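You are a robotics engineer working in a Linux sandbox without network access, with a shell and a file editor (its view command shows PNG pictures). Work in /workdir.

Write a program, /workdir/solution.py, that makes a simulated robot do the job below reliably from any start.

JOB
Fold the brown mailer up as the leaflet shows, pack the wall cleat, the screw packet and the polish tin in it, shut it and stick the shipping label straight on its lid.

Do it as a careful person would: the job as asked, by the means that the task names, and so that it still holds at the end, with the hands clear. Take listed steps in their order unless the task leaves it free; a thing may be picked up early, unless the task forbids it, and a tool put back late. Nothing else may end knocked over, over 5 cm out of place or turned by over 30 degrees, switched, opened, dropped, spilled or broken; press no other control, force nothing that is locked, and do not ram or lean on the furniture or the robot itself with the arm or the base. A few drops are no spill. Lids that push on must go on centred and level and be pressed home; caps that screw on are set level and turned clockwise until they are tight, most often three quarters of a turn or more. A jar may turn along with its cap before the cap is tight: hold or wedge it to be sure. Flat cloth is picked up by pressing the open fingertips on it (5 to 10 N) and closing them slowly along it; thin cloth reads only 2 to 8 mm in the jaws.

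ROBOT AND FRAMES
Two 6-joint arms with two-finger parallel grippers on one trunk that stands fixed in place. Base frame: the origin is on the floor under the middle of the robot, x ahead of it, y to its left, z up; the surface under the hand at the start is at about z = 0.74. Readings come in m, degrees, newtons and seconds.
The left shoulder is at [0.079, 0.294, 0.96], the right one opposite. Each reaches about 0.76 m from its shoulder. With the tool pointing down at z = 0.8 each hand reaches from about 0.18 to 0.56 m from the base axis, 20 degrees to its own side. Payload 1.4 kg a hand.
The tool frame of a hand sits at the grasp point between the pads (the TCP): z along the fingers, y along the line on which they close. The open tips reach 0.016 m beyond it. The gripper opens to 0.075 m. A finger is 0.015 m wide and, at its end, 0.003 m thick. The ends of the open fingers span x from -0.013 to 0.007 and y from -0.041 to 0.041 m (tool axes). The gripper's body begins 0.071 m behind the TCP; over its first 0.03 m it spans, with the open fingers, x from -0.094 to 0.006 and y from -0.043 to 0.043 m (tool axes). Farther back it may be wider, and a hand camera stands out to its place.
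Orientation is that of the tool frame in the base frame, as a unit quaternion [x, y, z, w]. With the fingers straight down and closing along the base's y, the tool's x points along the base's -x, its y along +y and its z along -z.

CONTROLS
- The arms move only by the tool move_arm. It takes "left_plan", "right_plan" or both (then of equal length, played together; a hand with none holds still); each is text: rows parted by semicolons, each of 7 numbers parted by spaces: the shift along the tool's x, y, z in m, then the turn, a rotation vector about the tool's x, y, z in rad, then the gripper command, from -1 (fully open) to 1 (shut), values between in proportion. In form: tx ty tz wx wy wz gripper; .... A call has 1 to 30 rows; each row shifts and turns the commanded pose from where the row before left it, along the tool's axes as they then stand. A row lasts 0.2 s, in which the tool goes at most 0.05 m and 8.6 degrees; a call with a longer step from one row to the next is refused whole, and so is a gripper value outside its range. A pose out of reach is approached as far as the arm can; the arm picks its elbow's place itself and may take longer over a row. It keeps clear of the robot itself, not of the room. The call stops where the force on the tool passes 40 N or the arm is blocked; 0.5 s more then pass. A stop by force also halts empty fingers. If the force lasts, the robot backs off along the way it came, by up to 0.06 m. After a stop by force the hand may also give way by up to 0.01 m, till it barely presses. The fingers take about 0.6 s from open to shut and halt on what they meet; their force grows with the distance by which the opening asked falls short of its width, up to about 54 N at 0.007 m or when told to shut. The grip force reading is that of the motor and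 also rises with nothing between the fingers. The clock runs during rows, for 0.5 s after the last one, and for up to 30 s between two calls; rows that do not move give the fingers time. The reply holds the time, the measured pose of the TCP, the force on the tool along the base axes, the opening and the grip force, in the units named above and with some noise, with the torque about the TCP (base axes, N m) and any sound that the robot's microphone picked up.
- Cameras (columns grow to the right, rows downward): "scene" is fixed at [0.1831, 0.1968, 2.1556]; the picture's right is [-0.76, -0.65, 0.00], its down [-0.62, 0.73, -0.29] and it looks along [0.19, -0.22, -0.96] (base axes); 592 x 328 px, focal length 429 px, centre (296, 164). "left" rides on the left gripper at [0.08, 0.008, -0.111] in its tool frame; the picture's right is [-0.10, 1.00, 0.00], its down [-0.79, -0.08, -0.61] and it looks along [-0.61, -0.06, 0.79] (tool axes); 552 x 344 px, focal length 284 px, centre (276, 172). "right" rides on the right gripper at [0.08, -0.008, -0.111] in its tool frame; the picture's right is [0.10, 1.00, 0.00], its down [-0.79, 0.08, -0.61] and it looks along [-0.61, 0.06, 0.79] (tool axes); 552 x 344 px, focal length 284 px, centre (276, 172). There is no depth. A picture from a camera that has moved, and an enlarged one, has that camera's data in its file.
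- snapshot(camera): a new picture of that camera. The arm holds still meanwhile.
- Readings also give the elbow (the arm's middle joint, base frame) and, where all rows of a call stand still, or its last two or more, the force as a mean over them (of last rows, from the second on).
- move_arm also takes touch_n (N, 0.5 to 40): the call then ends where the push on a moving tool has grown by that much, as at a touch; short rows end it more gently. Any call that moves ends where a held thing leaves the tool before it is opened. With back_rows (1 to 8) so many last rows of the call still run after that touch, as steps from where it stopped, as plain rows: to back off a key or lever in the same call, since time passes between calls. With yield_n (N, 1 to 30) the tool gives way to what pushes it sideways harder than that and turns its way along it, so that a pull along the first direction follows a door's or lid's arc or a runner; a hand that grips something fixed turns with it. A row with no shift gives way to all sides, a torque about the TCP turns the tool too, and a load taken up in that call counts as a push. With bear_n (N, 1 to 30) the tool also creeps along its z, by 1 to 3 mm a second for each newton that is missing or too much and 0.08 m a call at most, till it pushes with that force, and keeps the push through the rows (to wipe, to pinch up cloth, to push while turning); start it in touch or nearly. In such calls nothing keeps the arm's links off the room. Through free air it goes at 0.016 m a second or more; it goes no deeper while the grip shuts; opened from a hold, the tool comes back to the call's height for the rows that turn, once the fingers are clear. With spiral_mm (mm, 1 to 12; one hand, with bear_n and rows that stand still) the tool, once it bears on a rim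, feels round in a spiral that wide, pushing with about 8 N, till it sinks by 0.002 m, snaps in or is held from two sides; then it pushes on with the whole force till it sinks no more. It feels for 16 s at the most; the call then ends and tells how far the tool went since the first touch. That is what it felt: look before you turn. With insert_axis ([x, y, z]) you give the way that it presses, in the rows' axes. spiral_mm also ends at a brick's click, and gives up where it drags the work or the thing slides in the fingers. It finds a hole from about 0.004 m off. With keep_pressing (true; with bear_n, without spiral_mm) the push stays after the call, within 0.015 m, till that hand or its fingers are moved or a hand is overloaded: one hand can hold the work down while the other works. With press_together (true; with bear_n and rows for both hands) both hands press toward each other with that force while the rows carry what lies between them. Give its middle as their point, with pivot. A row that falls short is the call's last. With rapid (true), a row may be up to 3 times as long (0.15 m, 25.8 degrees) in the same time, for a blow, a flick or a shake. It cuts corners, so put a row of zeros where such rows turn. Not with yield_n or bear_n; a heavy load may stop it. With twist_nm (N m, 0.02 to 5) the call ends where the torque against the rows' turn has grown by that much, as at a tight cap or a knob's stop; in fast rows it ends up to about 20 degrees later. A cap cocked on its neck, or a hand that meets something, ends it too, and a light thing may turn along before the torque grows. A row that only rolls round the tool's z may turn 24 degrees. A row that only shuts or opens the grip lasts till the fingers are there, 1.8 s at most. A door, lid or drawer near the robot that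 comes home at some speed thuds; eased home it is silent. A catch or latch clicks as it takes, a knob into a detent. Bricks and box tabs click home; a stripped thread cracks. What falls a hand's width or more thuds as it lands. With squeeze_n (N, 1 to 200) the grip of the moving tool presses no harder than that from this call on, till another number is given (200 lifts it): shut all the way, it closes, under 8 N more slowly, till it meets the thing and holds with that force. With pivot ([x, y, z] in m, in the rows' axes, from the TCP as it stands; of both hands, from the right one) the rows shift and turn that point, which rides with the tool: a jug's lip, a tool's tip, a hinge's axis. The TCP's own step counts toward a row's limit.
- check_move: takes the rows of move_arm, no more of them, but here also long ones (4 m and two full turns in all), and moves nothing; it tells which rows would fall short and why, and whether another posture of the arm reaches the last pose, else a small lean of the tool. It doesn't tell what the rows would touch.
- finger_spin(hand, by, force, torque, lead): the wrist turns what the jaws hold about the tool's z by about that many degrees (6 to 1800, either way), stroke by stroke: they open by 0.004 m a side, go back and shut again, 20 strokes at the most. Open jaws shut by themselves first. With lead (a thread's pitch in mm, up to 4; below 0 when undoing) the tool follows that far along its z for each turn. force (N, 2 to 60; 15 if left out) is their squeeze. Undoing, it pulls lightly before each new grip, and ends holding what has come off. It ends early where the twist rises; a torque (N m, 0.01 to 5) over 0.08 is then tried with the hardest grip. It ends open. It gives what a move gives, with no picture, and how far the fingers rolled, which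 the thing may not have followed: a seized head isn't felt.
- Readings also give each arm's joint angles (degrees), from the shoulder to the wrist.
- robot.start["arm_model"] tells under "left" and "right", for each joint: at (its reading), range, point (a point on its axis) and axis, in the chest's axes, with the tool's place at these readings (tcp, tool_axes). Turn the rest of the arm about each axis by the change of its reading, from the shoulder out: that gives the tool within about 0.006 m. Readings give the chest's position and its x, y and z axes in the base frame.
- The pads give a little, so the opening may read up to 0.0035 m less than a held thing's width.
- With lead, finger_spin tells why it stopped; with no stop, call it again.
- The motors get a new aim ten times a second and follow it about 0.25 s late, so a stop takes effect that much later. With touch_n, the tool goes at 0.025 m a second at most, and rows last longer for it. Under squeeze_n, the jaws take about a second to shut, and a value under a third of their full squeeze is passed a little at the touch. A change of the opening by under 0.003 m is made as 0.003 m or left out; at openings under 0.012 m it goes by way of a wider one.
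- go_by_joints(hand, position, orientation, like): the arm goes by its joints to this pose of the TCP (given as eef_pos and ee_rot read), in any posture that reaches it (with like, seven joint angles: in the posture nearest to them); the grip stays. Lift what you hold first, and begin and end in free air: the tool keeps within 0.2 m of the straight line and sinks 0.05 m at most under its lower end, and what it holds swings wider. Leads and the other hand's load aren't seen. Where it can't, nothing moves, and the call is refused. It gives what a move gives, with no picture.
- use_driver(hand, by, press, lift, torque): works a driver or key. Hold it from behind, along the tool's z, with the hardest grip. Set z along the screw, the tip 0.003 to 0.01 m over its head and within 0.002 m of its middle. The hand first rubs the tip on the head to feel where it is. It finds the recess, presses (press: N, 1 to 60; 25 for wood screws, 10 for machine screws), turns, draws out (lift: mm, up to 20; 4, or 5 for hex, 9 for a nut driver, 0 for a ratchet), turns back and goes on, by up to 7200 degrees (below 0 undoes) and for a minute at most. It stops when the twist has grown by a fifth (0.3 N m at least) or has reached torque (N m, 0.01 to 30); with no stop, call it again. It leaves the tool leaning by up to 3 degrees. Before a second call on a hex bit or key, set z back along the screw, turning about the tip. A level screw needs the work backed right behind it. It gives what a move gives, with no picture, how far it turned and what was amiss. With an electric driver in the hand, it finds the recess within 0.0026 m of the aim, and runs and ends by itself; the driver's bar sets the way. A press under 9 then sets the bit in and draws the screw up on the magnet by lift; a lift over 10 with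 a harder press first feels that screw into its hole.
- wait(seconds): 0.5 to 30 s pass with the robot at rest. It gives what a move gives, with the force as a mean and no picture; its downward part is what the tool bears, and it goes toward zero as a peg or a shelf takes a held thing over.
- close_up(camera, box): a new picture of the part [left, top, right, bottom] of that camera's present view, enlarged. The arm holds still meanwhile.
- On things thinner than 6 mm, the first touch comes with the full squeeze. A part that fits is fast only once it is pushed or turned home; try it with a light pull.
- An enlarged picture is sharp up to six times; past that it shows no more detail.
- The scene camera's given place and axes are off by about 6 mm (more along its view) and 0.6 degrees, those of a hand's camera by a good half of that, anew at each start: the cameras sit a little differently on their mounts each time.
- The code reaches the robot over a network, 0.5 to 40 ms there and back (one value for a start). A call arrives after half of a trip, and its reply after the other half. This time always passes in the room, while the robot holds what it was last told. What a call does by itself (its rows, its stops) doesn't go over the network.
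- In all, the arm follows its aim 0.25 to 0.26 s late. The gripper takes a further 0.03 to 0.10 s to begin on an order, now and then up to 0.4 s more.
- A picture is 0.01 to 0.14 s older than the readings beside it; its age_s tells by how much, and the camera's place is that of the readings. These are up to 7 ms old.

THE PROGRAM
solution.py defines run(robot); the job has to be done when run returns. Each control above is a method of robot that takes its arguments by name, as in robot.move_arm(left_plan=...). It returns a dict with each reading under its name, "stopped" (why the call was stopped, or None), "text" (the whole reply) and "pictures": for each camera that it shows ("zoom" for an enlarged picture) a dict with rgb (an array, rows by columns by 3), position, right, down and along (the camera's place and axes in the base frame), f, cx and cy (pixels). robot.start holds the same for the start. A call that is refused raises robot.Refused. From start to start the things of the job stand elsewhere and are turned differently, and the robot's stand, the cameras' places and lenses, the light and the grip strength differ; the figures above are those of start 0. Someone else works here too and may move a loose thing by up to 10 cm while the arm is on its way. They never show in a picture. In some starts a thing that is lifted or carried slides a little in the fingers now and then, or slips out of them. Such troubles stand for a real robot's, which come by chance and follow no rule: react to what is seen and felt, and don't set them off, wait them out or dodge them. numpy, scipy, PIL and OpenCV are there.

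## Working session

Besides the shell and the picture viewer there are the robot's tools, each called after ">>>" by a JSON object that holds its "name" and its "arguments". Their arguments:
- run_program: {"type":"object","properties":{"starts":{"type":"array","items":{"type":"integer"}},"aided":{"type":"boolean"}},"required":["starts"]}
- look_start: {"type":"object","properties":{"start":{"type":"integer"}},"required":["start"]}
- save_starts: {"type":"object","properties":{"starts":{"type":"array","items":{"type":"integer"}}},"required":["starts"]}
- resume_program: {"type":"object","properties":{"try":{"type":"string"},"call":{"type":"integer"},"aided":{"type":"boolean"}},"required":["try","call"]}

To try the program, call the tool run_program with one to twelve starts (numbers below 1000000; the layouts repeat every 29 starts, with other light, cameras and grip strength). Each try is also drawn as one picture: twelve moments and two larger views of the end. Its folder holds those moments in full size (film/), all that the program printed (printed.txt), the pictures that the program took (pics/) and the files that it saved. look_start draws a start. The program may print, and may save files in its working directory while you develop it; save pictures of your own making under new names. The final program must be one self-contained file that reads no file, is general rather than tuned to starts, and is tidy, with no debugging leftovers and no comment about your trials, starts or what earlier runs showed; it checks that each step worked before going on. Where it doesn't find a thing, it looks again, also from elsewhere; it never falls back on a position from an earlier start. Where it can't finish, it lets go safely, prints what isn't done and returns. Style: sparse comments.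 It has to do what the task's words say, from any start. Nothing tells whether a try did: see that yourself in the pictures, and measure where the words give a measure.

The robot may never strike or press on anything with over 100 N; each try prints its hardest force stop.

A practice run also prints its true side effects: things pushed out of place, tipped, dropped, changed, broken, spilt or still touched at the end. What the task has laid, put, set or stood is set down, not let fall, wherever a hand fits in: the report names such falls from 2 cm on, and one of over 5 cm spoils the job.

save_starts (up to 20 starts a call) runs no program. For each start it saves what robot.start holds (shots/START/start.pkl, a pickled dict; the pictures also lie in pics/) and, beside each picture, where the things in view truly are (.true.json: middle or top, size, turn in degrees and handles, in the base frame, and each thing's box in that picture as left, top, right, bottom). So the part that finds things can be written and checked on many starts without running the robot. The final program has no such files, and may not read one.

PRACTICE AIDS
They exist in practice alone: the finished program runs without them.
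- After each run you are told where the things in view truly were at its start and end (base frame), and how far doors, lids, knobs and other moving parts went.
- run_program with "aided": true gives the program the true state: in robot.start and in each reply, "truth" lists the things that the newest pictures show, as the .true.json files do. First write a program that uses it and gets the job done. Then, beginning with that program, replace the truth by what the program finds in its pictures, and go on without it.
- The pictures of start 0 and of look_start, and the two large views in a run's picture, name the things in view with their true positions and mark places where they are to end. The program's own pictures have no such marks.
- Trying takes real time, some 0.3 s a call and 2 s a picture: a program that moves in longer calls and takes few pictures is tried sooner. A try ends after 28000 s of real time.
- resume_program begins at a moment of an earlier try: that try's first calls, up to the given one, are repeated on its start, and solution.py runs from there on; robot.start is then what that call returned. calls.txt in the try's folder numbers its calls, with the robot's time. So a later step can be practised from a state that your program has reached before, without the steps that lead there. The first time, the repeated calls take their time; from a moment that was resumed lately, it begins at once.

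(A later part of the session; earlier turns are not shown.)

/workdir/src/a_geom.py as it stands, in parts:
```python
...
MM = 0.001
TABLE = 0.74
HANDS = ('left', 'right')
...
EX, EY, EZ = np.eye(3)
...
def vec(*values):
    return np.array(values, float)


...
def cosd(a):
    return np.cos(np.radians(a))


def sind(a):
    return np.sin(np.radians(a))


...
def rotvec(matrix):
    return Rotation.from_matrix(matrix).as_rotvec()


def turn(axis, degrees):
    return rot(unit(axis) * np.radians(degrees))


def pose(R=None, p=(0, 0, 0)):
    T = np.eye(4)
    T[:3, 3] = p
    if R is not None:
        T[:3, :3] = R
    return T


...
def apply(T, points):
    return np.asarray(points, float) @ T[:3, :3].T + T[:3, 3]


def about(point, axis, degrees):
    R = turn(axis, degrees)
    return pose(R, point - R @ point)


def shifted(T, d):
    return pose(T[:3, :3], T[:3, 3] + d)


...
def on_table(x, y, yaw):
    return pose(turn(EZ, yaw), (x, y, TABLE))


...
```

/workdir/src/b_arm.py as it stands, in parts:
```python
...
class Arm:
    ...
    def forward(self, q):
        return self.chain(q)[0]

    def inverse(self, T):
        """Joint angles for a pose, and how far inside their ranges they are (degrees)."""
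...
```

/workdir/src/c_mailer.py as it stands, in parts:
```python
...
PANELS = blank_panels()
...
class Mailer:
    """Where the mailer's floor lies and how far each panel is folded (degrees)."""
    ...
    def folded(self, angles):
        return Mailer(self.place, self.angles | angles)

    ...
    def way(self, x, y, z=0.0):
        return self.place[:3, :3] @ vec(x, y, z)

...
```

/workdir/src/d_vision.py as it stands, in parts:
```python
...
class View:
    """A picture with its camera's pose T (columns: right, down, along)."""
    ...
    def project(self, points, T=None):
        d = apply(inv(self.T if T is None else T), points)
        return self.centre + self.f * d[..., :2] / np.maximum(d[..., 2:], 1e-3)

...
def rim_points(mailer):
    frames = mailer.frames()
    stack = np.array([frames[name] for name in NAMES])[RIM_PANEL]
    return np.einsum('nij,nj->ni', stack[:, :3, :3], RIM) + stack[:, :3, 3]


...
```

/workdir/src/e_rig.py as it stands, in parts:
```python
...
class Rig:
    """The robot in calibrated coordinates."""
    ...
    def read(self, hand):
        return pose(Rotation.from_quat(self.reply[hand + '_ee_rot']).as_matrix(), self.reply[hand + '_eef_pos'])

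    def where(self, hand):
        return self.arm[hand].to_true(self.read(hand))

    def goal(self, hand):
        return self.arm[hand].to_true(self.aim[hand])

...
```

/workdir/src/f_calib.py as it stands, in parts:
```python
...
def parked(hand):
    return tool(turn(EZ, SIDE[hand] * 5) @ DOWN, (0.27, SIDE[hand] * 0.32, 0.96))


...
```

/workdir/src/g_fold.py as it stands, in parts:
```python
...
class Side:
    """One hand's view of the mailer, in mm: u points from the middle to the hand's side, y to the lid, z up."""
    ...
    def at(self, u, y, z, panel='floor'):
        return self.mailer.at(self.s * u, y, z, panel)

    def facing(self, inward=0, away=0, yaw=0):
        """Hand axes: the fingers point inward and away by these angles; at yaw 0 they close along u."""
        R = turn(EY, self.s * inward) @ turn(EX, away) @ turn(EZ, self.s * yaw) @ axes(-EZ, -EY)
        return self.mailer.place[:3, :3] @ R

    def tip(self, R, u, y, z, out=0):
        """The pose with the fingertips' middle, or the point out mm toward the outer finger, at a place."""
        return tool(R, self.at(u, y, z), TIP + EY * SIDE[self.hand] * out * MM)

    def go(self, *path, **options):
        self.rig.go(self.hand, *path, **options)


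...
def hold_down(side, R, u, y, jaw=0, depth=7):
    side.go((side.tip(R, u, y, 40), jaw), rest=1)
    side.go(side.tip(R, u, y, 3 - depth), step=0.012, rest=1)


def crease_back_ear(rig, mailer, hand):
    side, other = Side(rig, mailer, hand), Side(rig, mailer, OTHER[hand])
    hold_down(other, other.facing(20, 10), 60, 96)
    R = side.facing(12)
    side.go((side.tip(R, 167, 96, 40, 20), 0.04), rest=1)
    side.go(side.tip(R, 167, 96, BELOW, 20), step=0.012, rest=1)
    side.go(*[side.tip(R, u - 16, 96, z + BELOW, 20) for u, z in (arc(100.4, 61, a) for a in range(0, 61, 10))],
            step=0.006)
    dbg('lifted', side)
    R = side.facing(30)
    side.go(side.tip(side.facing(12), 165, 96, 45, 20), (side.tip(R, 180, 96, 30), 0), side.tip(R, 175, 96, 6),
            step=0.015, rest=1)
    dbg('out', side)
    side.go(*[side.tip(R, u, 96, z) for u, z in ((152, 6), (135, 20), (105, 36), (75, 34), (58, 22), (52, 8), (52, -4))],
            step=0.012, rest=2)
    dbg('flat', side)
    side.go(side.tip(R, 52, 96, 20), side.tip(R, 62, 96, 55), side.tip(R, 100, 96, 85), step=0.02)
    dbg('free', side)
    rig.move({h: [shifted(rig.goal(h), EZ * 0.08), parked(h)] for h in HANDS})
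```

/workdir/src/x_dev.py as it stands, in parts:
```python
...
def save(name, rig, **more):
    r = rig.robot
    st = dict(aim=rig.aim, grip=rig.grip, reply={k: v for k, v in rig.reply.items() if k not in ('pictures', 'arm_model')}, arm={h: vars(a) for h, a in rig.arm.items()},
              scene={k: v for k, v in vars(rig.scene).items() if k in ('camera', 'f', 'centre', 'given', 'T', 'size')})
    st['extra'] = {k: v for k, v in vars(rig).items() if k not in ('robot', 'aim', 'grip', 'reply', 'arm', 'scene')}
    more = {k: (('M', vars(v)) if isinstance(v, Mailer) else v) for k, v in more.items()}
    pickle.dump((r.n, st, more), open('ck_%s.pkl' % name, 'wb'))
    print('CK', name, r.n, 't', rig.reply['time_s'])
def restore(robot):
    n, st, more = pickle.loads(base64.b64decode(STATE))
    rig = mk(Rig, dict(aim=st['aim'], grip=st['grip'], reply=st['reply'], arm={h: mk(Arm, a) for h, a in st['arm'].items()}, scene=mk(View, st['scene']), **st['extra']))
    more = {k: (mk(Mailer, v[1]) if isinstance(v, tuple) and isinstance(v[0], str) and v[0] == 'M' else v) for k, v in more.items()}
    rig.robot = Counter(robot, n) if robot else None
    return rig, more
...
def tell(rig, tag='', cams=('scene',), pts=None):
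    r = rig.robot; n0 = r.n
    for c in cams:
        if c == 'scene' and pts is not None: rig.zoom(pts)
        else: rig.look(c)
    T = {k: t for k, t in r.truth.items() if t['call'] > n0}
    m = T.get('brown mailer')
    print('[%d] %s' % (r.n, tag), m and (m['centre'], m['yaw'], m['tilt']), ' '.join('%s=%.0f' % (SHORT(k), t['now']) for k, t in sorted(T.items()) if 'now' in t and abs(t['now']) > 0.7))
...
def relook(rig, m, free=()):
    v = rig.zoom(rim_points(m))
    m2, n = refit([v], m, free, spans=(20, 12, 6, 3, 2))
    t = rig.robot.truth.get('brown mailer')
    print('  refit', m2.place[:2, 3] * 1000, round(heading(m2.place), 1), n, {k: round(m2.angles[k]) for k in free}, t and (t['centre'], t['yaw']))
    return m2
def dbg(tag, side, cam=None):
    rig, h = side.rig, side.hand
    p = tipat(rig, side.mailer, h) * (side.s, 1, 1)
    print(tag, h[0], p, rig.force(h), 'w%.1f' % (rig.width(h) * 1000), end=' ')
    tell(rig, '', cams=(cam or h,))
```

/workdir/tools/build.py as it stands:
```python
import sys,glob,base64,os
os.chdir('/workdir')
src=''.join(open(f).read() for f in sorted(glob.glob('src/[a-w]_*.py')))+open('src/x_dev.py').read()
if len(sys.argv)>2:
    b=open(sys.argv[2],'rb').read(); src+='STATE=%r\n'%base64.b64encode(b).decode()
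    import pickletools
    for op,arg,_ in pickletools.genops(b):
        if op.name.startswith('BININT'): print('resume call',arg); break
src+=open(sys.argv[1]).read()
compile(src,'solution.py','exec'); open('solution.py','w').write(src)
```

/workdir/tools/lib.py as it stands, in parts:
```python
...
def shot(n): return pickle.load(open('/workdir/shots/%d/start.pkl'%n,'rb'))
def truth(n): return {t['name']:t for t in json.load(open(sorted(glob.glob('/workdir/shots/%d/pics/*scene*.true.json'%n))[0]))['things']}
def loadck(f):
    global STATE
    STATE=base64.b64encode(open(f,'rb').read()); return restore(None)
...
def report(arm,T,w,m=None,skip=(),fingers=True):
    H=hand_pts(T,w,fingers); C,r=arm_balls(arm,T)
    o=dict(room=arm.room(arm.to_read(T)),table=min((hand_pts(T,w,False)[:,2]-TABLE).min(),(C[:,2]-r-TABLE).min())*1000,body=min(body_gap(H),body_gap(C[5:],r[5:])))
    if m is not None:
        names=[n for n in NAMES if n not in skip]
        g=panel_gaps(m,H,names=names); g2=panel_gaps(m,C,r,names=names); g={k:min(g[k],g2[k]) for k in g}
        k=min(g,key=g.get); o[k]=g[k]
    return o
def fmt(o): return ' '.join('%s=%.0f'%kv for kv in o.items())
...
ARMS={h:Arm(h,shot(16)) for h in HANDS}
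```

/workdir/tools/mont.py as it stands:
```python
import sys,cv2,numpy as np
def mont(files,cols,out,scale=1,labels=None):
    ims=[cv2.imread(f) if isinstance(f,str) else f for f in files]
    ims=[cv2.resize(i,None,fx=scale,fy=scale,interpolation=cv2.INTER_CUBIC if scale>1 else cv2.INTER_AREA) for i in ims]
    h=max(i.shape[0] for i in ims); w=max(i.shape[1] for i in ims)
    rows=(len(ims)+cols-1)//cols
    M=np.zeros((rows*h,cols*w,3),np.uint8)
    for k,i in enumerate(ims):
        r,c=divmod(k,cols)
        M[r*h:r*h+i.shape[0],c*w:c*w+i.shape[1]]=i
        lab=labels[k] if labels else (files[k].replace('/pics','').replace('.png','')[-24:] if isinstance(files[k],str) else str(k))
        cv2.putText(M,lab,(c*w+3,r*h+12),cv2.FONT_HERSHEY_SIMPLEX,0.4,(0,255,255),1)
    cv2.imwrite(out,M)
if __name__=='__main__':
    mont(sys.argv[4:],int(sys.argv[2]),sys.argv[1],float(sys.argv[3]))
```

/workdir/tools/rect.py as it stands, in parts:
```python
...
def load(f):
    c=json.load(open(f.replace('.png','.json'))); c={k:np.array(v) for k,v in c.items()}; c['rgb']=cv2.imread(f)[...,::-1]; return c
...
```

View /workdir/runs/022_start16/film.png

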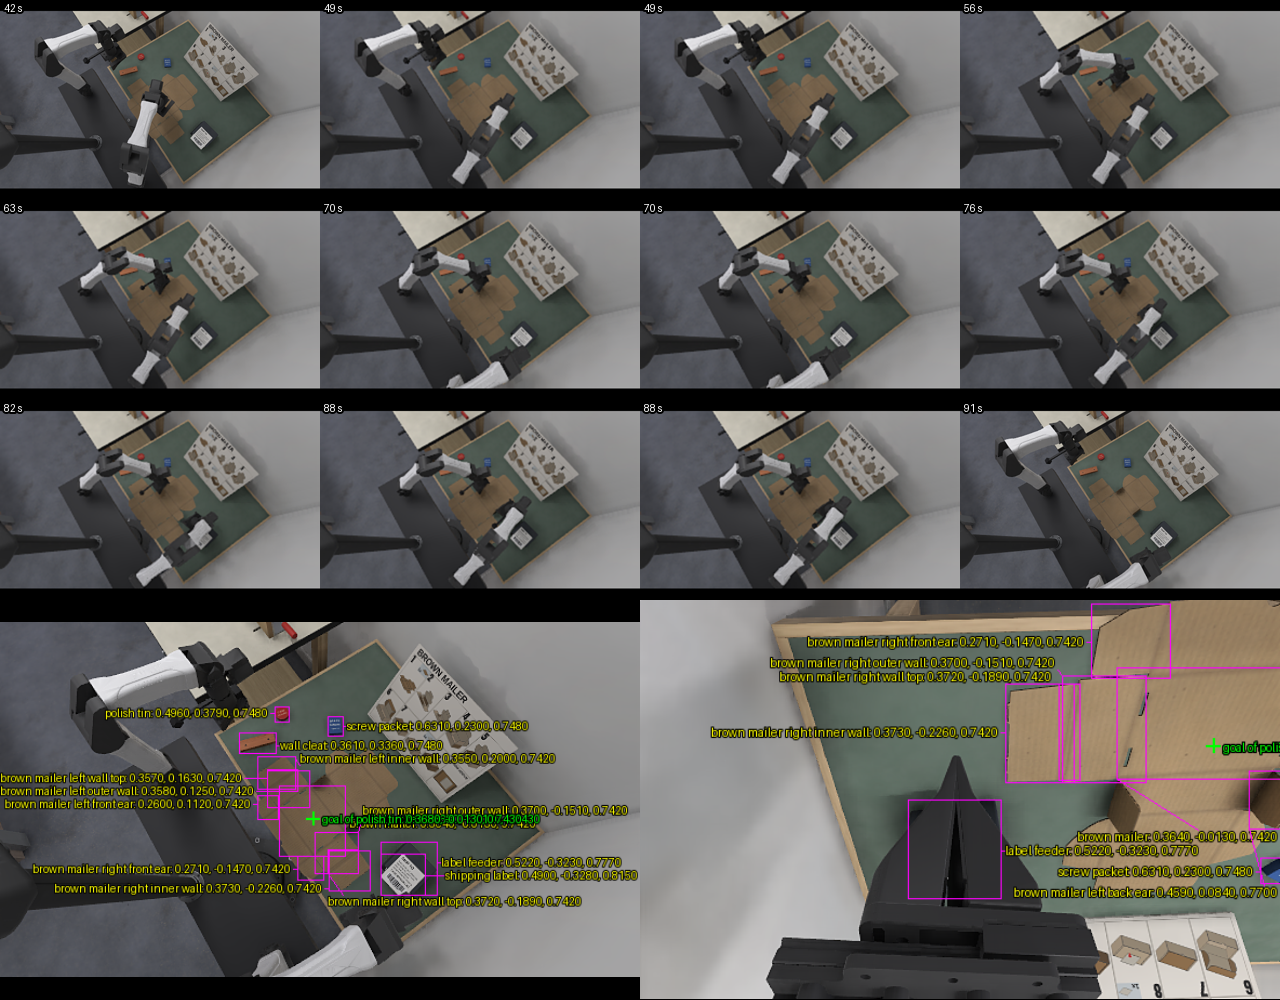

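View /workdir/runs/022_start16/pics/082_zoom.png

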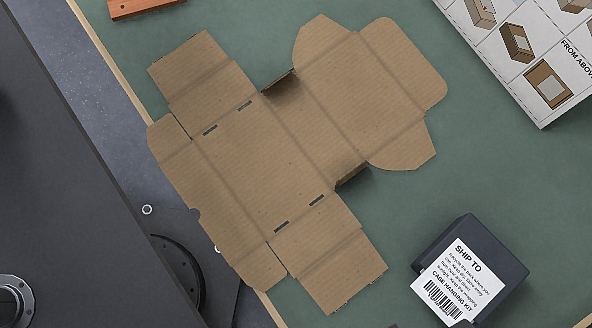

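```bash
cd /workdir && cat > /tmp/t1.py <<'E'
exec(open('/workdir/tools/lib.py').read())
rig,st=loadck('runs/022_start16/ck_ears.pkl')
for X0 in (0.30,0.34,0.37,0.40):
  m=Mailer(on_table(X0,0,-90),{'left back ear':92,'right back ear':92})
  s=Side(rig,m,'right')
  for p0 in (-25,-15,-5):
    T=s.tip(s.facing(0,p0),100,92,28)
    out=[]
    for a in (0,35,70):
        Ta=about(m.at(0,65.6,1.5),m.way(1,0),a)@T
        out.append(fmt(report(ARMS['right'],Ta,0.003,m.folded({'back':a}),skip=['right back ear'])))
    print(X0,p0,' | '.join(out))
E
python3 /tmp/t1.py
```

```text
0.3 -25 room=0 table=46 body=191 back=22 | room=55 table=80 body=92 back=22 | room=31 table=47 body=20 back=22
0.3 -15 room=19 table=57 body=167 back=23 | room=58 table=77 body=72 back=23 | room=24 table=22 body=16 front=19
0.3 -5 room=34 table=67 body=145 back=24 | room=48 table=73 body=57 back=24 | room=19 table=-3 body=-3 front=3
0.34 -25 room=-17 table=46 body=231 back=22 | room=51 table=80 body=132 back=22 | room=38 table=47 body=60 back=22
0.34 -15 room=6 table=57 body=207 back=23 | room=65 table=77 body=112 back=23 | room=30 table=22 body=49 front=19
0.34 -5 room=26 table=67 body=185 back=24 | room=56 table=73 body=97 back=24 | room=25 table=-3 body=25 front=3
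0.37 -25 room=-17 table=46 body=261 back=22 | room=47 table=80 body=162 back=22 | room=43 table=47 body=90 back=22
0.37 -15 room=-17 table=57 body=237 back=23 | room=62 table=77 body=142 back=23 | room=35 table=22 body=68 front=19
0.37 -5 room=18 table=67 body=215 back=24 | room=63 table=73 body=127 back=24 | room=30 table=-3 body=34 front=3
0.4 -25 room=-17 table=46 body=291 back=22 | room=42 table=80 body=192 back=22 | room=49 table=47 body=115 back=22
0.4 -15 room=-17 table=57 body=267 back=23 | room=59 table=77 body=172 back=23 | room=41 table=22 body=83 front=19
0.4 -5 room=-17 table=67 body=245 back=24 | room=71 table=73 body=157 back=24 | room=32 table=-3 body=56 front=3
```

```bash
cd /workdir && cat > /tmp/t2.py <<'E'
exec(open('/workdir/tools/lib.py').read())
ims=[]
for n in range(29):
    st=shot(n); v=View(st['pictures']['scene'],'scene'); tr=truth(n)
    S=0.005
    X,Y=np.meshgrid(np.arange(1.0,0.05,-S),np.arange(0.55,-0.7,-S),indexing='ij')
    px=v.project(np.stack([X,Y,np.full_like(X,TABLE)],-1)).astype(np.float32)
    im=cv2.remap(v.rgb[...,::-1].copy(),px[...,0]-0.5,px[...,1]-0.5,cv2.INTER_LINEAR)
    P=lambda p:np.round(np.c_[(0.55-p[:,1])/S,(1.0-p[:,0])/S]).astype(np.int32)
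    for k in PANELS.values():
        cv2.polylines(im,[P(apply(on_table(0.34,0,-90),np.c_[k[3],np.zeros(len(k[3]))]))],True,(255,255,0),1)
    for nm in ('wall cleat','screw packet','polish tin','shipping label'):
        if nm in tr:
            c=P(np.array([tr[nm]['centre']]))[0]; cv2.circle(im,tuple(int(a) for a in c),3,(0,0,255),-1)
    ims.append(im)
mont(ims,6,'v/a.png',1,[str(n) for n in range(29)])
print(truth(3).keys()); print({k:v for k,v in truth(3).items() if 'leaf' in k})
E
python3 /tmp/t2.py
```

```text
dict_keys(['brown mailer', 'wall cleat', 'brown mailer inside', 'screw packet', 'polish tin', 'shipping label', 'brown mailer front wall', 'brown mailer right front ear', 'brown mailer right outer wall', 'brown mailer right wall top', 'brown mailer left front ear', 'brown mailer right inner wall', 'brown mailer back wall', 'brown mailer right back ear', 'brown mailer left outer wall', 'brown mailer left wall top'])
{}
```

View /workdir/v/a.png

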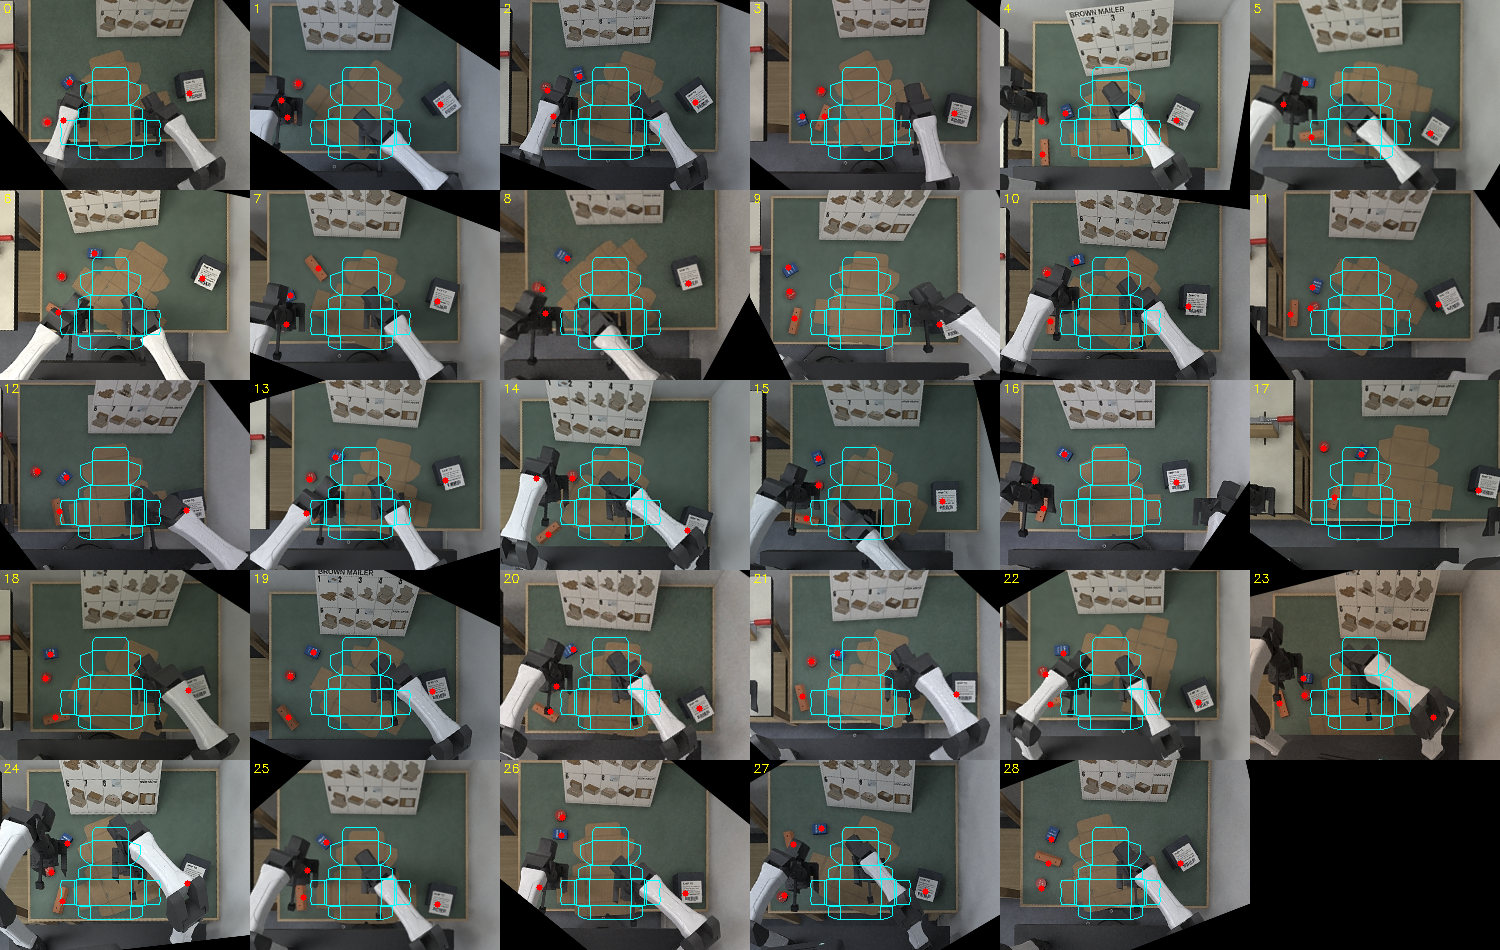

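```bash
cd /workdir && cat > src/x1.py <<'E'
def run(robot):
    rig,st=restore(robot); m=st['m']
    s=Side(rig,m,'right')
    R=s.facing(0,-3)
    T=s.tip(R,100,92,28)
    s.go((s.tip(R,100,92,85),0.03),rest=1)
    s.go(T,step=0.02,rest=1)
    dbg('open',s)
    s.go((T,0),rest=4)
    dbg('shut',s)
    H=lambda a,dz=-3: shifted(about(m.at(0,65.6,1.5),m.way(1,0),a)@T,EZ*dz*MM)
    s.go(*[H(a) for a in range(0,31,5)],rest=1)
    dbg('30',s)
    s.go(*[H(a) for a in range(35,61,5)],rest=1)
    dbg('60',s)
    s.go(*[H(a) for a in range(55,29,-5)],rest=1)
    s.go((H(30),0.02),rest=2)
    dbg('rel',s)
    s.go((H(30),0),rest=3)
    s.go(*[H(a) for a in range(35,61,5)],rest=1)
    dbg('60',s)
    rig.robot.wait(seconds=20)
    s.go(*[H(a) for a in range(55,29,-5)],rest=1)
    s.go((H(30),0.02),rest=2)
    dbg('rel',s)
    s.go((H(30),0),rest=3)
    s.go(*[H(a) for a in range(35,61,5)],rest=1)
    s.go(*[H(a) for a in range(55,29,-5)],rest=1)
    s.go((H(30),0.02),rest=2)
    dbg('rel',s)
    s.go(shifted(H(30),EZ*0.08),parked('right'))
    m=relook(rig,m.folded({'back':30}),['back','lid'])
    tell(rig,'',pts=rim_points(m))
    save('back',rig,m=m)
E
python3 tools/build.py src/x1.py runs/022_start16/ck_ears.pkl
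```

```text
resume call 66
```

>>> {"name": "resume_program", "arguments": {"try": "022_start16", "call": 66, "aided": true}}

```text
start 16: the program ran to its end; ended at 141 s after 27 calls; force stops 0; side effects: none; picture: runs/023_start16/film.png
truly, at the start (base frame, m): brown mailer middle [0.359, -0.008, 0.741], turned -86.0 degrees; wall cleat middle [0.361, 0.336, 0.748], turned 73.0 degrees; brown mailer inside top [0.363, -0.008, 0.743], turned -86.0 degrees; screw packet middle [0.631, 0.23, 0.748], turned -30.0 degrees; polish tin middle [0.496, 0.379, 0.748], turned -11.0 degrees; shipping label middle [0.49, -0.328, 0.815], turned -81.0 degrees; brown mailer left inner wall middle [0.345, 0.204, 0.741], turned to 0.0 degrees (shut 90.0, open 0.0); brown mailer left wall top middle [0.347, 0.167, 0.741], turned to 0.0 degrees (shut 90.0, open 0.0); brown mailer left outer wall middle [0.35, 0.129, 0.741], turned to 0.0 degrees (shut 90.0, open 0.0); brown mailer left front ear middle [0.252, 0.114, 0.741], turned to -0.0 degrees (shut 90.0, open 0.0); brown mailer left back ear middle [0.449, 0.128, 0.741], turned to 0.0 degrees (shut 90.0, open 0.0); brown mailer right inner wall middle [0.373, -0.221, 0.741], turned to 0.0 degrees (shut 90.0, open 0.0); label feeder middle [0.522, -0.323, 0.777], turned -81.0 degrees; brown mailer left lid wing middle [0.55, 0.123, 0.741], turned to 0.0 degrees (shut 90.0, open 0.0); brown mailer front wall middle [0.26, -0.015, 0.741], turned to 0.0 degrees (shut 90.0, open 0.0); brown mailer right wall top middle [0.371, -0.184, 0.741], turned to 0.0 degrees (shut 90.0, open 0.0)
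truly, at the end (base frame, m): brown mailer middle [0.34, -0.014, 0.752], turned -87.0 degrees; wall cleat middle [0.361, 0.336, 0.748], turned 73.0 degrees; brown mailer inside top [0.344, -0.014, 0.753], turned -87.0 degrees; screw packet middle [0.631, 0.23, 0.748], turned -30.0 degrees; polish tin middle [0.496, 0.379, 0.748], turned -11.0 degrees; shipping label middle [0.49, -0.328, 0.815], turned -81.0 degrees; brown mailer left inner wall middle [0.33, 0.199, 0.754], turned to 0.3 degrees (shut 90.0, open 0.0); brown mailer right inner wall middle [0.35, -0.227, 0.752], turned to -0.1 degrees (shut 90.0, open 0.0); brown mailer right front ear middle [0.249, -0.148, 0.768], turned to 0.1 degrees (shut 90.0, open 0.0); brown mailer left wall top middle [0.332, 0.162, 0.753], turned to 0.4 degrees (shut 90.0, open 0.0); brown mailer right wall top middle [0.349, -0.19, 0.752], turned to -0.2 degrees (shut 90.0, open 0.0); brown mailer left front ear middle [0.236, 0.111, 0.768], turned to 0.5 degrees (shut 90.0, open 0.0); brown mailer right outer wall middle [0.347, -0.152, 0.752], turned to -0.0 degrees (shut 90.0, open 0.0); brown mailer left outer wall middle [0.333, 0.124, 0.752], turned to 0.7 degrees (shut 90.0, open 0.0); label feeder middle [0.522, -0.323, 0.777], turned -81.0 degrees; brown mailer left back ear middle [0.433, 0.084, 0.771], turned to 103.5 degrees (shut 90.0, open 0.0)
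truly, parts that move: brown mailer left inner wall turns from 90 (shut) to 0 (open) degrees: 0 at the start, 0 to 0.3 on the way, 0.3 at the end; brown mailer left wall top turns from 90 (shut) to 0 (open) degrees: 0 at the start, 0 to 0.4 on the way, 0.4 at the end; brown mailer left outer wall turns from 90 (shut) to 0 (open) degrees: 0 at the start, 0 to 0.7 on the way, 0.7 at the end; brown mailer left front ear turns from 90 (shut) to 0 (open) degrees: -0 at the start, -0 to 0.5 on the way, 0.5 at the end; brown mailer left back ear turns from 90 (shut) to 0 (open) degrees: 0 at the start, 0 to 172 on the way, 103.5 at the end; brown mailer right inner wall turns from 90 (shut) to 0 (open) degrees: 0 at the start, -0.1 to 0 on the way, -0.1 at the end; brown mailer left lid wing turns from 90 (shut) to 0 (open) degrees: 0 at the start, 0 to 0.1 on the way, 0.1 at the end; brown mailer front wall turns from 90 (shut) to 0 (open) degrees: 0 at the start, 0 to 1.2 on the way, 0.7 at the end
open r [101.4  90.6  30.8] [-0.5 -0.5  1.9] w30.1 [69]  ([0.364, -0.013, 0.742], -88.0, 0) Lback ear=104 Rback ear=92
shut r [99.6 91.2 30.6] [ 0.3 -0.1  3.1] w2.0 [71]  ([0.364, -0.014, 0.742], -87.0, 0) Lback ear=104 Rback ear=90
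30 r [102.9  61.4  35.7] [-2.2 -0.1 15.5] w2.2 [73]  ([0.346, -0.017, 0.741], -87.0, 0) back=22 Lback ear=104 Rback ear=90
60 r [100.4  59.5  38.9] [-2.9 -1.8 10.3] w2.0 [75]  ([0.347, -0.016, 0.741], -87.0, 0) back=34 Lback ear=104 Rback ear=91
rel r [100.5  77.8  36. ] [-3.9 -2.1  0.9] w20.0 [78]  ([0.346, -0.015, 0.749], -87.0, 7) back=9 front=1 Lback ear=104 Rback ear=88
60 r [99.4 62.9 44.2] [-3.2 -1.  12.4] w2.2 [81]  ([0.347, -0.013, 0.742], -87.0, 0) back=25 front=1 Lback ear=104 Rback ear=91
rel r [98.5 77.5 36.1] [-2.4 -1.1  1. ] w20.0 [85]  ([0.346, -0.011, 0.742], -87.0, 0) back=10 front=1 Lback ear=104 lid=-1 Rback ear=90
rel r [99.4 77.6 36.7] [-4.1 -2.1  0.9] w20.0 [90]  ([0.34, -0.014, 0.752], -87.0, 9) back=10 Lback ear=104 lid=-1 Rback ear=89
  refit [339.6  -7.4] -86.0 315 {'back': 2, 'lid': -3} ([0.34, -0.014, 0.752], -87.0)
[93]  ([0.34, -0.014, 0.752], -87.0, 9) Lback ear=104
CK back 93 t 140.5
```

```bash
cd /workdir && cat > src/x1.py <<'E'
def pitch(s):
    z=s.mailer.place[:3,:3].T@s.rig.where(s.hand)[:3,2]
    return np.degrees(np.arctan2(z[1],-z[2]))
def run(robot):
    rig,st=restore(robot); m=st['m']
    s=Side(rig,m,'right')
    P=vec(11,43)
    def H(a,p,dz=0):
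        return s.tip(s.facing(0,p),100,65.6+P[0]*cosd(a)-P[1]*sind(a),1.5+P[0]*sind(a)+P[1]*cosd(a)+dz)
    s.go((H(0,0,40),0.03),rest=1)
    s.go(H(0,0),step=0.02,rest=1)
    s.go((H(0,0),0),rest=4)
    dbg('shut',s)
    s.go(H(10,12,-1),H(20,24,-2),H(30,35,-4),step=0.008,rest=1)
    dbg('30 %.0f'%pitch(s),s)
    s.go(H(40,38,-6),H(50,40,-7),H(60,42,-8),step=0.008,rest=1)
    dbg('60 %.0f'%pitch(s),s)
    s.go(H(70,43,-8),H(80,44,-8),H(90,45,-8),step=0.008,rest=1)
    dbg('90 %.0f'%pitch(s),s)
    tell(rig,'',cams=('left',))
    s.go(H(75,40,-4),H(60,35,-2),H(48,30,0),step=0.008,rest=1)
    s.go((H(48,30),0.02),rest=2)
    dbg('rel',s)
    T=H(48,30)
    s.go(shifted(T,-T[:3,2]*0.07),parked('right'))
    m=relook(rig,m.folded({'back':44}),['back','lid'])
    tell(rig,'',pts=rim_points(m))
    save('back',rig,m=m)
E
python3 tools/build.py src/x1.py runs/022_start16/ck_ears.pkl
```

```text
resume call 66
```

>>> {"name": "resume_program", "arguments": {"try": "022_start16", "call": 66, "aided": true}}

```text
start 16: the program ran to its end; ended at 108 s after 17 calls; force stops 0; side effects: none; picture: runs/024_start16/film.png
truly, at the start (base frame, m): brown mailer middle [0.359, -0.008, 0.741], turned -86.0 degrees; wall cleat middle [0.361, 0.336, 0.748], turned 73.0 degrees; brown mailer inside top [0.363, -0.008, 0.743], turned -86.0 degrees; screw packet middle [0.631, 0.23, 0.748], turned -30.0 degrees; polish tin middle [0.496, 0.379, 0.748], turned -11.0 degrees; shipping label middle [0.49, -0.328, 0.815], turned -81.0 degrees; brown mailer left inner wall middle [0.345, 0.204, 0.741], turned to 0.0 degrees (shut 90.0, open 0.0); brown mailer left wall top middle [0.347, 0.167, 0.741], turned to 0.0 degrees (shut 90.0, open 0.0);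 brown mailer left outer wall middle [0.35, 0.129, 0.741], turned to 0.0 degrees (shut 90.0, open 0.0); brown mailer left front ear middle [0.252, 0.114, 0.741], turned to -0.0 degrees (shut 90.0, open 0.0); brown mailer left back ear middle [0.449, 0.128, 0.741], turned to 0.0 degrees (shut 90.0, open 0.0); brown mailer right inner wall middle [0.373, -0.221, 0.741], turned to 0.0 degrees (shut 90.0, open 0.0); label feeder middle [0.522, -0.323, 0.777], turned -81.0 degrees; brown mailer left lid wing middle [0.55, 0.123, 0.741], turned to 0.0 degrees (shut 90.0, open 0.0); brown mailer front wall middle [0.26, -0.015, 0.741], turned to 0.0 degrees (shut 90.0, open 0.0); brown mailer right wall top middle [0.371, -0.184, 0.741], turned to 0.0 degrees (shut 90.0, open 0.0)
truly, at the end (base frame, m): brown mailer middle [0.368, -0.007, 0.762], turned -89.0 degrees; wall cleat middle [0.361, 0.336, 0.748], turned 73.0 degrees; brown mailer inside top [0.372, -0.007, 0.762], turned -89.0 degrees; screw packet middle [0.631, 0.23, 0.748], turned -30.0 degrees; polish tin middle [0.496, 0.379, 0.748], turned -11.0 degrees; shipping label middle [0.49, -0.328, 0.815], turned -81.0 degrees; brown mailer left inner wall middle [0.363, 0.206, 0.762], turned to 0.0 degrees (shut 90.0, open 0.0); brown mailer right front ear middle [0.278, -0.138, 0.793], turned to 0.2 degrees (shut 90.0, open 0.0); brown mailer right inner wall middle [0.373, -0.22, 0.762], turned to -0.0 degrees (shut 90.0, open 0.0); brown mailer left front ear middle [0.271, 0.121, 0.793], turned to 0.1 degrees (shut 90.0, open 0.0); brown mailer left wall top middle [0.364, 0.169, 0.762], turned to 0.0 degrees (shut 90.0, open 0.0); brown mailer right wall top middle [0.372, -0.182, 0.762], turned to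 -0.0 degrees (shut 90.0, open 0.0); brown mailer left outer wall middle [0.365, 0.131, 0.762], turned to 0.0 degrees (shut 90.0, open 0.0); brown mailer right outer wall middle [0.371, -0.145, 0.762], turned to 0.0 degrees (shut 90.0, open 0.0); label feeder middle [0.522, -0.323, 0.777], turned -81.0 degrees; brown mailer left back ear middle [0.461, 0.089, 0.771], turned to 103.6 degrees (shut 90.0, open 0.0)
truly, parts that move: brown mailer left inner wall turns from 90 (shut) to 0 (open) degrees: 0 at the start, 0 to 0 on the way, 0 at the end; brown mailer left wall top turns from 90 (shut) to 0 (open) degrees: 0 at the start, 0 to 0 on the way, 0 at the end; brown mailer left outer wall turns from 90 (shut) to 0 (open) degrees: 0 at the start, 0 to 0 on the way, 0 at the end; brown mailer left front ear turns from 90 (shut) to 0 (open) degrees: -0 at the start, -0 to 0.1 on the way, 0.1 at the end; brown mailer left back ear turns from 90 (shut) to 0 (open) degrees: 0 at the start, 0 to 103.9 on the way, 103.6 at the end; brown mailer right inner wall turns from 90 (shut) to 0 (open) degrees: 0 at the start, 0 to 0 on the way, -0 at the end; brown mailer left lid wing turns from 90 (shut) to 0 (open) degrees: 0 at the start, 0 to 0 on the way, 0 at the end; brown mailer front wall turns from 90 (shut) to 0 (open) degrees: 0 at the start, 0 to 0.2 on the way, 0.2 at the end
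shut r [99.7 74.8 45.8] [2.5 0.9 2.9] w2.2 [70]  ([0.364, -0.013, 0.742], -88.0, 0) Lback ear=104 Rback ear=90
30 34 r [100.3  49.6  41.5] [-3.6 -0.5 10.4] w2.2 [72]  ([0.364, -0.014, 0.742], -87.0, 0) back=34 Lback ear=104 Rback ear=91
60 45 r [97.7 46.1 36. ] [-5.2 -1.8 15.2] w2.2 [74]  ([0.37, -0.011, 0.742], -87.0, 0) back=46 Lback ear=104 Rback ear=91
90 53 r [95.4 51.1 30.8] [-7.3 -2.9 21. ] w2.2 [76]  ([0.386, -0.004, 0.742], -90.0, 0) back=54 Lback ear=104 Rback ear=89
[77]  ([0.386, -0.004, 0.742], -90.0, 0) back=54 Lback ear=104 Rback ear=89
rel r [99.1 42.8 39.7] [-3.1 -2.1  1.3] w20.2 [80]  ([0.368, -0.007, 0.762], -89.0, 18) back=18 Lback ear=104 Rback ear=89
  refit [371.4  -4. ] -87.3 123 {'back': 28, 'lid': 24} ([0.368, -0.007, 0.762], -89.0)
[83]  ([0.368, -0.007, 0.762], -89.0, 18) Lback ear=104
CK back 83 t 107.4
```

```bash
cd /workdir && cat >> src/x_dev.py <<'E'
LOG=[]
_play=Rig.play
def _logged(self,tracks,**o):
    try: _play(self,tracks,**o)
    finally:
        LOG.append((self.robot.n,{h:self.aim[h].copy() for h in HANDS},{k:v for k,v in self.reply.items() if k not in('pictures','arm_model','truth')},o))
        pickle.dump(LOG,open('log.pkl','wb'))
Rig.play=_logged
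def pitch(s):
    z=s.mailer.place[:3,:3].T@s.rig.where(s.hand)[:3,2]
    return np.degrees(np.arctan2(z[1],-z[2]))
E
cat > src/x1.py <<'E'
def run(robot):
    rig,st=restore(robot); m=st['m']
    s=Side(rig,m,'right')
    P=vec(11,43)
    def H(a,p,dz=0):
        return s.tip(s.facing(0,p),100,65.6+P[0]*cosd(a)-P[1]*sind(a),1.5+P[0]*sind(a)+P[1]*cosd(a)+dz)
    s.go((H(0,0,40),0.03),rest=1)
    s.go(H(0,0),step=0.02,rest=1)
    s.go((H(0,0),0),rest=4)
    s.go(H(10,10,-1),H(20,20,-2),H(30,30,-3),H(42,42,-4),step=0.008,rest=1)
    dbg('42 %.0f'%pitch(s),s)
    s.go(H(42,42,-4),rest=3,squeeze_n=8)
    dbg('42 %.0f'%pitch(s),s)
    s.go(H(50,42,-5),H(60,42,-6),step=0.008,rest=1)
    dbg('60 %.0f'%pitch(s),s)
    s.go(H(70,42,-6),H(80,42,-6),H(90,42,-6),step=0.008,rest=1)
    dbg('90 %.0f'%pitch(s),s)
    s.go(H(100,42,-6),step=0.008,rest=1)
    dbg('100 %.0f'%pitch(s),s)
    tell(rig,'',cams=('left',))
    s.go(H(75,40,-4),H(60,35,-2),H(48,30,0),step=0.008,rest=1)
    s.go((H(48,30),0.02),rest=2,squeeze_n=200)
    dbg('rel',s)
    T=H(48,30)
    s.go(shifted(T,-T[:3,2]*0.07),parked('right'))
    m=relook(rig,m.folded({'back':44}),['back','lid'])
    tell(rig,'',pts=rim_points(m))
    save('back',rig,m=m)
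E
python3 tools/build.py src/x1.py runs/022_start16/ck_ears.pkl
```

```text
resume call 66
```

>>> {"name": "resume_program", "arguments": {"try": "022_start16", "call": 66, "aided": true}}

```text
start 16: the program ran to its end; ended at 109 s after 20 calls; force stops 0; side effects: none; picture: runs/025_start16/film.png
truly, at the start (base frame, m): brown mailer middle [0.359, -0.008, 0.741], turned -86.0 degrees; wall cleat middle [0.361, 0.336, 0.748], turned 73.0 degrees; brown mailer inside top [0.363, -0.008, 0.743], turned -86.0 degrees; screw packet middle [0.631, 0.23, 0.748], turned -30.0 degrees; polish tin middle [0.496, 0.379, 0.748], turned -11.0 degrees; shipping label middle [0.49, -0.328, 0.815], turned -81.0 degrees; brown mailer left inner wall middle [0.345, 0.204, 0.741], turned to 0.0 degrees (shut 90.0, open 0.0); brown mailer left wall top middle [0.347, 0.167, 0.741], turned to 0.0 degrees (shut 90.0, open 0.0); brown mailer left outer wall middle [0.35, 0.129, 0.741], turned to 0.0 degrees (shut 90.0, open 0.0); brown mailer left front ear middle [0.252, 0.114, 0.741], turned to -0.0 degrees (shut 90.0, open 0.0); brown mailer left back ear middle [0.449, 0.128, 0.741], turned to 0.0 degrees (shut 90.0, open 0.0); brown mailer right inner wall middle [0.373, -0.221, 0.741], turned to 0.0 degrees (shut 90.0, open 0.0); label feeder middle [0.522, -0.323, 0.777], turned -81.0 degrees; brown mailer left lid wing middle [0.55, 0.123, 0.741], turned to 0.0 degrees (shut 90.0, open 0.0); brown mailer front wall middle [0.26, -0.015, 0.741], turned to 0.0 degrees (shut 90.0, open 0.0); brown mailer right wall top middle [0.371, -0.184, 0.741], turned to 0.0 degrees (shut 90.0, open 0.0)
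truly, at the end (base frame, m): brown mailer middle [0.35, -0.011, 0.741], turned -89.0 degrees; wall cleat middle [0.361, 0.336, 0.748], turned 73.0 degrees; brown mailer inside top [0.354, -0.01, 0.743], turned -89.0 degrees; screw packet middle [0.631, 0.23, 0.748], turned -30.0 degrees; polish tin middle [0.496, 0.379, 0.748], turned -11.0 degrees; shipping label middle [0.49, -0.328, 0.815], turned -81.0 degrees; brown mailer left inner wall middle [0.346, 0.203, 0.743], turned to 0.5 degrees (shut 90.0, open 0.0); brown mailer right inner wall middle [0.353, -0.224, 0.742], turned to -0.1 degrees (shut 90.0, open 0.0); brown mailer left wall top middle [0.347, 0.165, 0.742], turned to 0.7 degrees (shut 90.0, open 0.0); brown mailer right wall top middle [0.353, -0.186, 0.742], turned to -0.1 degrees (shut 90.0, open 0.0); brown mailer right front ear middle [0.253, -0.142, 0.742], turned to 0.2 degrees (shut 90.0, open 0.0); brown mailer left outer wall middle [0.347, 0.127, 0.742], turned to 0.4 degrees (shut 90.0, open 0.0); brown mailer left front ear middle [0.249, 0.117, 0.742], turned to 0.6 degrees (shut 90.0, open 0.0); brown mailer right outer wall middle [0.352, -0.149, 0.742], turned to 0.2 degrees (shut 90.0, open 0.0); label feeder middle [0.522, -0.323, 0.777], turned -81.0 degrees; brown mailer right back ear middle [0.443, -0.111, 0.777], turned to 86.3 degrees (shut 90.0, open 0.0)
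truly, parts that move: brown mailer left inner wall turns from 90 (shut) to 0 (open) degrees: 0 at the start, 0 to 0.5 on the way, 0.5 at the end; brown mailer left wall top turns from 90 (shut) to 0 (open) degrees: 0 at the start, 0 to 0.7 on the way, 0.7 at the end; brown mailer left outer wall turns from 90 (shut) to 0 (open) degrees: 0 at the start, 0 to 0.4 on the way, 0.4 at the end; brown mailer left front ear turns from 90 (shut) to 0 (open) degrees: -0 at the start, -0 to 0.6 on the way, 0.6 at the end; brown mailer left back ear turns from 90 (shut) to 0 (open) degrees: 0 at the start, 0 to 103.9 on the way, 103.5 at the end; brown mailer right inner wall turns from 90 (shut) to 0 (open) degrees: 0 at the start, -0.1 to 0 on the way, -0.1 at the end; brown mailer left lid wing turns from 90 (shut) to 0 (open) degrees: 0 at the start, 0 to 0 on the way, 0 at the end; brown mailer front wall turns from 90 (shut) to 0 (open) degrees: 0 at the start, 0 to 0.1 on the way, 0.1 at the end
42 42 r [100.5  44.7  38.6] [-2.5  0.1 10.3] w2.2 [71]  ([0.365, -0.013, 0.741], -87.0, 0) back=42 Lback ear=104 Rback ear=90
42 43 r [100.2  49.6  40.8] [-1.6 -0.8  6.7] w2.9 [73]  ([0.365, -0.013, 0.741], -87.0, 0) back=37 Lback ear=104 Rback ear=91
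60 46 r [97.7 48.3 39.3] [-1.2 -1.  10.5] w2.9 [75]  ([0.365, -0.013, 0.741], -87.0, 0) back=37 Lback ear=104 Rback ear=91
90 48 r [97.1 46.9 25.7] [-1.8 -2.  12.6] w2.9 [77]  ([0.365, -0.011, 0.741], -88.0, 0) back=34 Lback ear=104 Rback ear=90
100 49 r [96.9 47.2 21. ] [-1.  -1.3 13.2] w2.9 [79]  ([0.365, -0.011, 0.742], -88.0, 0) back=33 Lback ear=104 Rback ear=90
[80]  ([0.365, -0.011, 0.742], -88.0, 0) back=33 Lback ear=104 Rback ear=90
rel r [98.6 42.5 39.7] [-3.4 -1.4  1. ] w19.6 [83]  ([0.35, -0.011, 0.741], -89.0, 0) back=12 Lback ear=104 Rback ear=86
  refit [349.4  -3.8] -87.8 331 {'back': 15, 'lid': -5} ([0.35, -0.011, 0.741], -89.0)
[86]  ([0.35, -0.011, 0.741], -89.0, 0) Rback ear=86
CK back 86 t 109.3
```

```bash
cd /workdir && cat > /tmp/t3.py <<'E'
exec(open('/workdir/tools/lib.py').read())
np.set_printoptions(precision=2, suppress=True, linewidth=200)
L=pickle.load(open(sys.argv[1],'rb'))
print(L[3][2]['text'])
print([k for k in L[3][2]])
def jac(arm,q):
    T=arm.forward(q); J=[]
    for d in np.eye(6)*1e-6:
        U=arm.forward(q+d); J.append(np.r_[U[:3,3]-T[:3,3],rotvec(U[:3,:3]@T[:3,:3].T)]/1e-6)
    return np.array(J).T
h='right'; arm=ARMS[h]
for n,aim,r,o in L:
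    T=pose(Rotation.from_quat(r[h+'_ee_rot']).as_matrix(),r[h+'_eef_pos'])
    q=arm.inverse(T)[0]; qc=arm.inverse(aim[h])[0]
    W=np.r_[r[h+'_contact_force'],r[h+'_ft_torque']]
    tau=jac(arm,q).T@W
    print(n,np.degrees(q-qc),tau,tau/(q-qc),W)
E
python3 /tmp/t3.py runs/025_start16/log.pkl
```

```text
time_s: 98.4
left_eef_pos: [0.2798, 0.3157, 0.9775]
left_ee_rot: [-0.033, 0.999, 0.008, 0.022]
left_contact_force: [-0.1, -0.7, -0.9]
left_ft_torque: [-0.03, -0.06, 0.04]
left_grip_width: 0.0
left_finger_force: 45.7
left_joint angles: [-3.5, -4.0, 0.0, 108.7, 72.8, 90.8, 0.2]
left_elbow: [0.0612, 0.3001, 1.2231]
right_eef_pos: [0.4042, -0.1145, 0.7867]
right_ee_rot: [-0.037, 0.939, -0.002, 0.342]
right_contact_force: [-2.5, 0.1, 10.3]
right_ft_torque: [-0.05, 0.22, 0.03]
right_grip_width: 0.0022
right_finger_force: 58.6
right_joint angles: [34.3, 24.3, 0.0, 131.1, -10.7, 110.2, 23.3]
right_elbow: [0.166, -0.227, 1.201]
right joints allow a turn about the tool's z of: [90.0, -150.0]
chest position: [-0.0003, 0.0001, 0.9599]
chest axes: [[1.0, 0.0, 0.0002], [0.0, 1.0, 0.0], [-0.0002, 0.0, 1.0]]
['stopped', 'text', 'time_s', 'left_eef_pos', 'left_ee_rot', 'left_contact_force', 'left_ft_torque', 'left_grip_width', 'left_finger_force', 'left_joint angles', 'left_elbow', 'right_eef_pos', 'right_ee_rot', 'right_contact_force', 'right_ft_torque', 'right_grip_width', 'right_finger_force', 'right_joint angles', 'right_elbow', "right joints allow a turn about the tool's z of", 'chest position', 'chest axes']
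67 [-0.1  -0.52  0.73 -1.01 -0.38 -0.56] [ 0.07  0.78  2.17  1.89 -0.01 -0.14] [ -41.86  -86.55  169.07 -106.87    1.     13.84] [-7.3  -3.4   0.3   0.05 -0.03  0.01]
68 [ 0.02 -0.39  0.34  0.23 -0.4  -0.46] [ 0.03 -0.19  0.66  0.84 -0.03 -0.09] [100.01  27.72 110.3  210.03   3.99  11.62] [-2.8  -1.4   1.7   0.02  0.02  0.04]
69 [ 0.04 -0.36  0.39  0.08 -0.25 -0.2 ] [-0.29 -1.64 -1.63 -0.71  0.03  0.03] [-381.24  263.68 -237.69 -539.44   -5.81   -9.47] [3.6  1.   2.7  0.   0.04 0.  ]
70 [-0.06 -0.37 -0.24  0.88 -0.07 -0.06] [ 0.53 -3.24 -1.64 -0.42  0.06 -0.05] [-533.24  504.34  388.12  -27.61  -53.77   47.85] [-2.5   0.1  10.3  -0.05  0.22  0.03]
72 [-0.06 -0.19 -0.33 -0.32  0.62 -0.29] [-0.15 -1.95 -1.03 -0.28  0.25 -0.07] [133.95 577.25 177.14  51.18  22.62  13.89] [-0.7  -0.8   6.1  -0.05  0.15  0.  ]
74 [ 0.04 -0.58 -0.68 -2.06  1.78 -1.16] [-0.04 -3.59 -2.05 -0.83  0.51 -0.2 ] [-62.75 357.02 173.97  22.93  16.31  10.04] [-1.2  -1.   10.5  -0.13 -0.03  0.08]
76 [-0.27 -0.66 -0.85 -4.08  2.82 -1.19] [-0.35 -4.22 -2.05 -1.03  0.77 -0.15] [ 74.99 367.42 138.42  14.49  15.6    7.16] [-1.8  -2.   12.6  -0.07 -0.11  0.  ]
78 [-0.3  -1.07 -0.56 -4.66  3.03 -1.11] [-0.25 -4.65 -2.6  -1.37  0.76 -0.13] [ 48.54 248.93 266.73  16.83  14.31   6.85] [-1.   -1.3  13.2  -0.08 -0.14  0.01]
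81 [ 0.14 -0.18  0.28 -0.79  0.33  0.32] [-0.48  0.54  1.7   0.96  0.25 -0.07] [-196.89 -172.46  347.31  -69.79   43.19  -13.24] [-3.6  -3.2   0.4   0.03 -0.12 -0.05]
82 [ 0.11 -0.19  0.24 -0.69  0.16  0.34] [ 0.3   0.14  1.1   0.7  -0.08  0.02] [158.8  -40.94 260.14 -58.   -27.1    3.66] [-3.6  -0.9   1.1   0.   -0.06 -0.06]
84 [ 0.4  -0.58  0.38 -1.49  0.63  1.66] [-0.07  0.12  0.91  0.59  0.05  0.04] [ -9.47 -12.   138.67 -22.73   4.8    1.23] [-2.9   0.2  -1.2  -0.04 -0.05 -0.04]
```

```bash
cd /workdir && python3 - <<'E'
s=open('src/g_fold.py').read()
s=s.replace("hold_down(other, other.facing(20, 10), 60, 96)","hold_down(other, other.facing(0, 5), 50, 96)")
s=s.replace("    dbg('lifted', side)\n","").replace("    dbg('out', side)\n","").replace("    dbg('flat', side)\n","").replace("    dbg('free', side)\n","")
s+='''

def on_ear(side, wall, pitch, spot, dz=0):
    """The pose that holds the standing back ear at a spot (mm along the wall, mm off it)."""
    y, z = turn(EZ, wall)[:2, :2] @ spot
    return side.tip(side.facing(0, pitch), 100, 65.6 + y, 1.5 + z + dz)


def pinch_ear(side, wall, spot):
    side.go((on_ear(side, wall, 0, spot, 55), 0.035), rest=1)
    side.go(on_ear(side, wall, 0, spot), step=0.02, rest=1)
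    side.go((on_ear(side, wall, 0, spot), 0), rest=4)


def swing_back_wall(side, taken, start, end, spot):
    side.go(*[on_ear(side, a, a - taken, spot, -2.5 * min(1, (a - taken) / 20))
              for a in np.linspace(start, end, 7)[1:]], step=0.008, rest=1)


def let_go(side, jaw=0.025, back=0.07):
    T = side.rig.goal(side.hand)
    side.go((T, jaw), rest=2)
    side.go(shifted(T, -T[:3, 2] * back), step=0.025)
'''
open('src/g_fold.py','w').write(s)
E
cat > src/x1.py <<'E'
def run(robot):
    rig,st=restore(robot); m=st['m']
    for h in HANDS:
        crease_back_ear(rig,m,h)
        m=relook(rig,m.folded({h+' back ear':93}),[h+' back ear'])
    r,l=Side(rig,m,'right'),Side(rig,m,'left')
    pinch_ear(r,0,(11,40))
    swing_back_wall(r,0,0,48,(11,40))
    dbg('48 %.0f'%pitch(r),r)
    pinch_ear(l,48,(30,38))
    dbg('l',l)
    let_go(r); r.go(parked('right'))
    swing_back_wall(l,48,48,94,(30,38))
    dbg('94 %.0f'%pitch(l),l)
    swing_back_wall(l,48,94,48,(30,38))
    let_go(l); dbg('rel',l); l.go(parked('left'))
    m=relook(rig,m.folded({'back':44}),['back','lid'])
    tell(rig,'',pts=rim_points(m))
    save('back',rig,m=m)
E
python3 tools/build.py src/x1.py runs/008_start16/ck_cal.pkl
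```

```text
resume call 37
```

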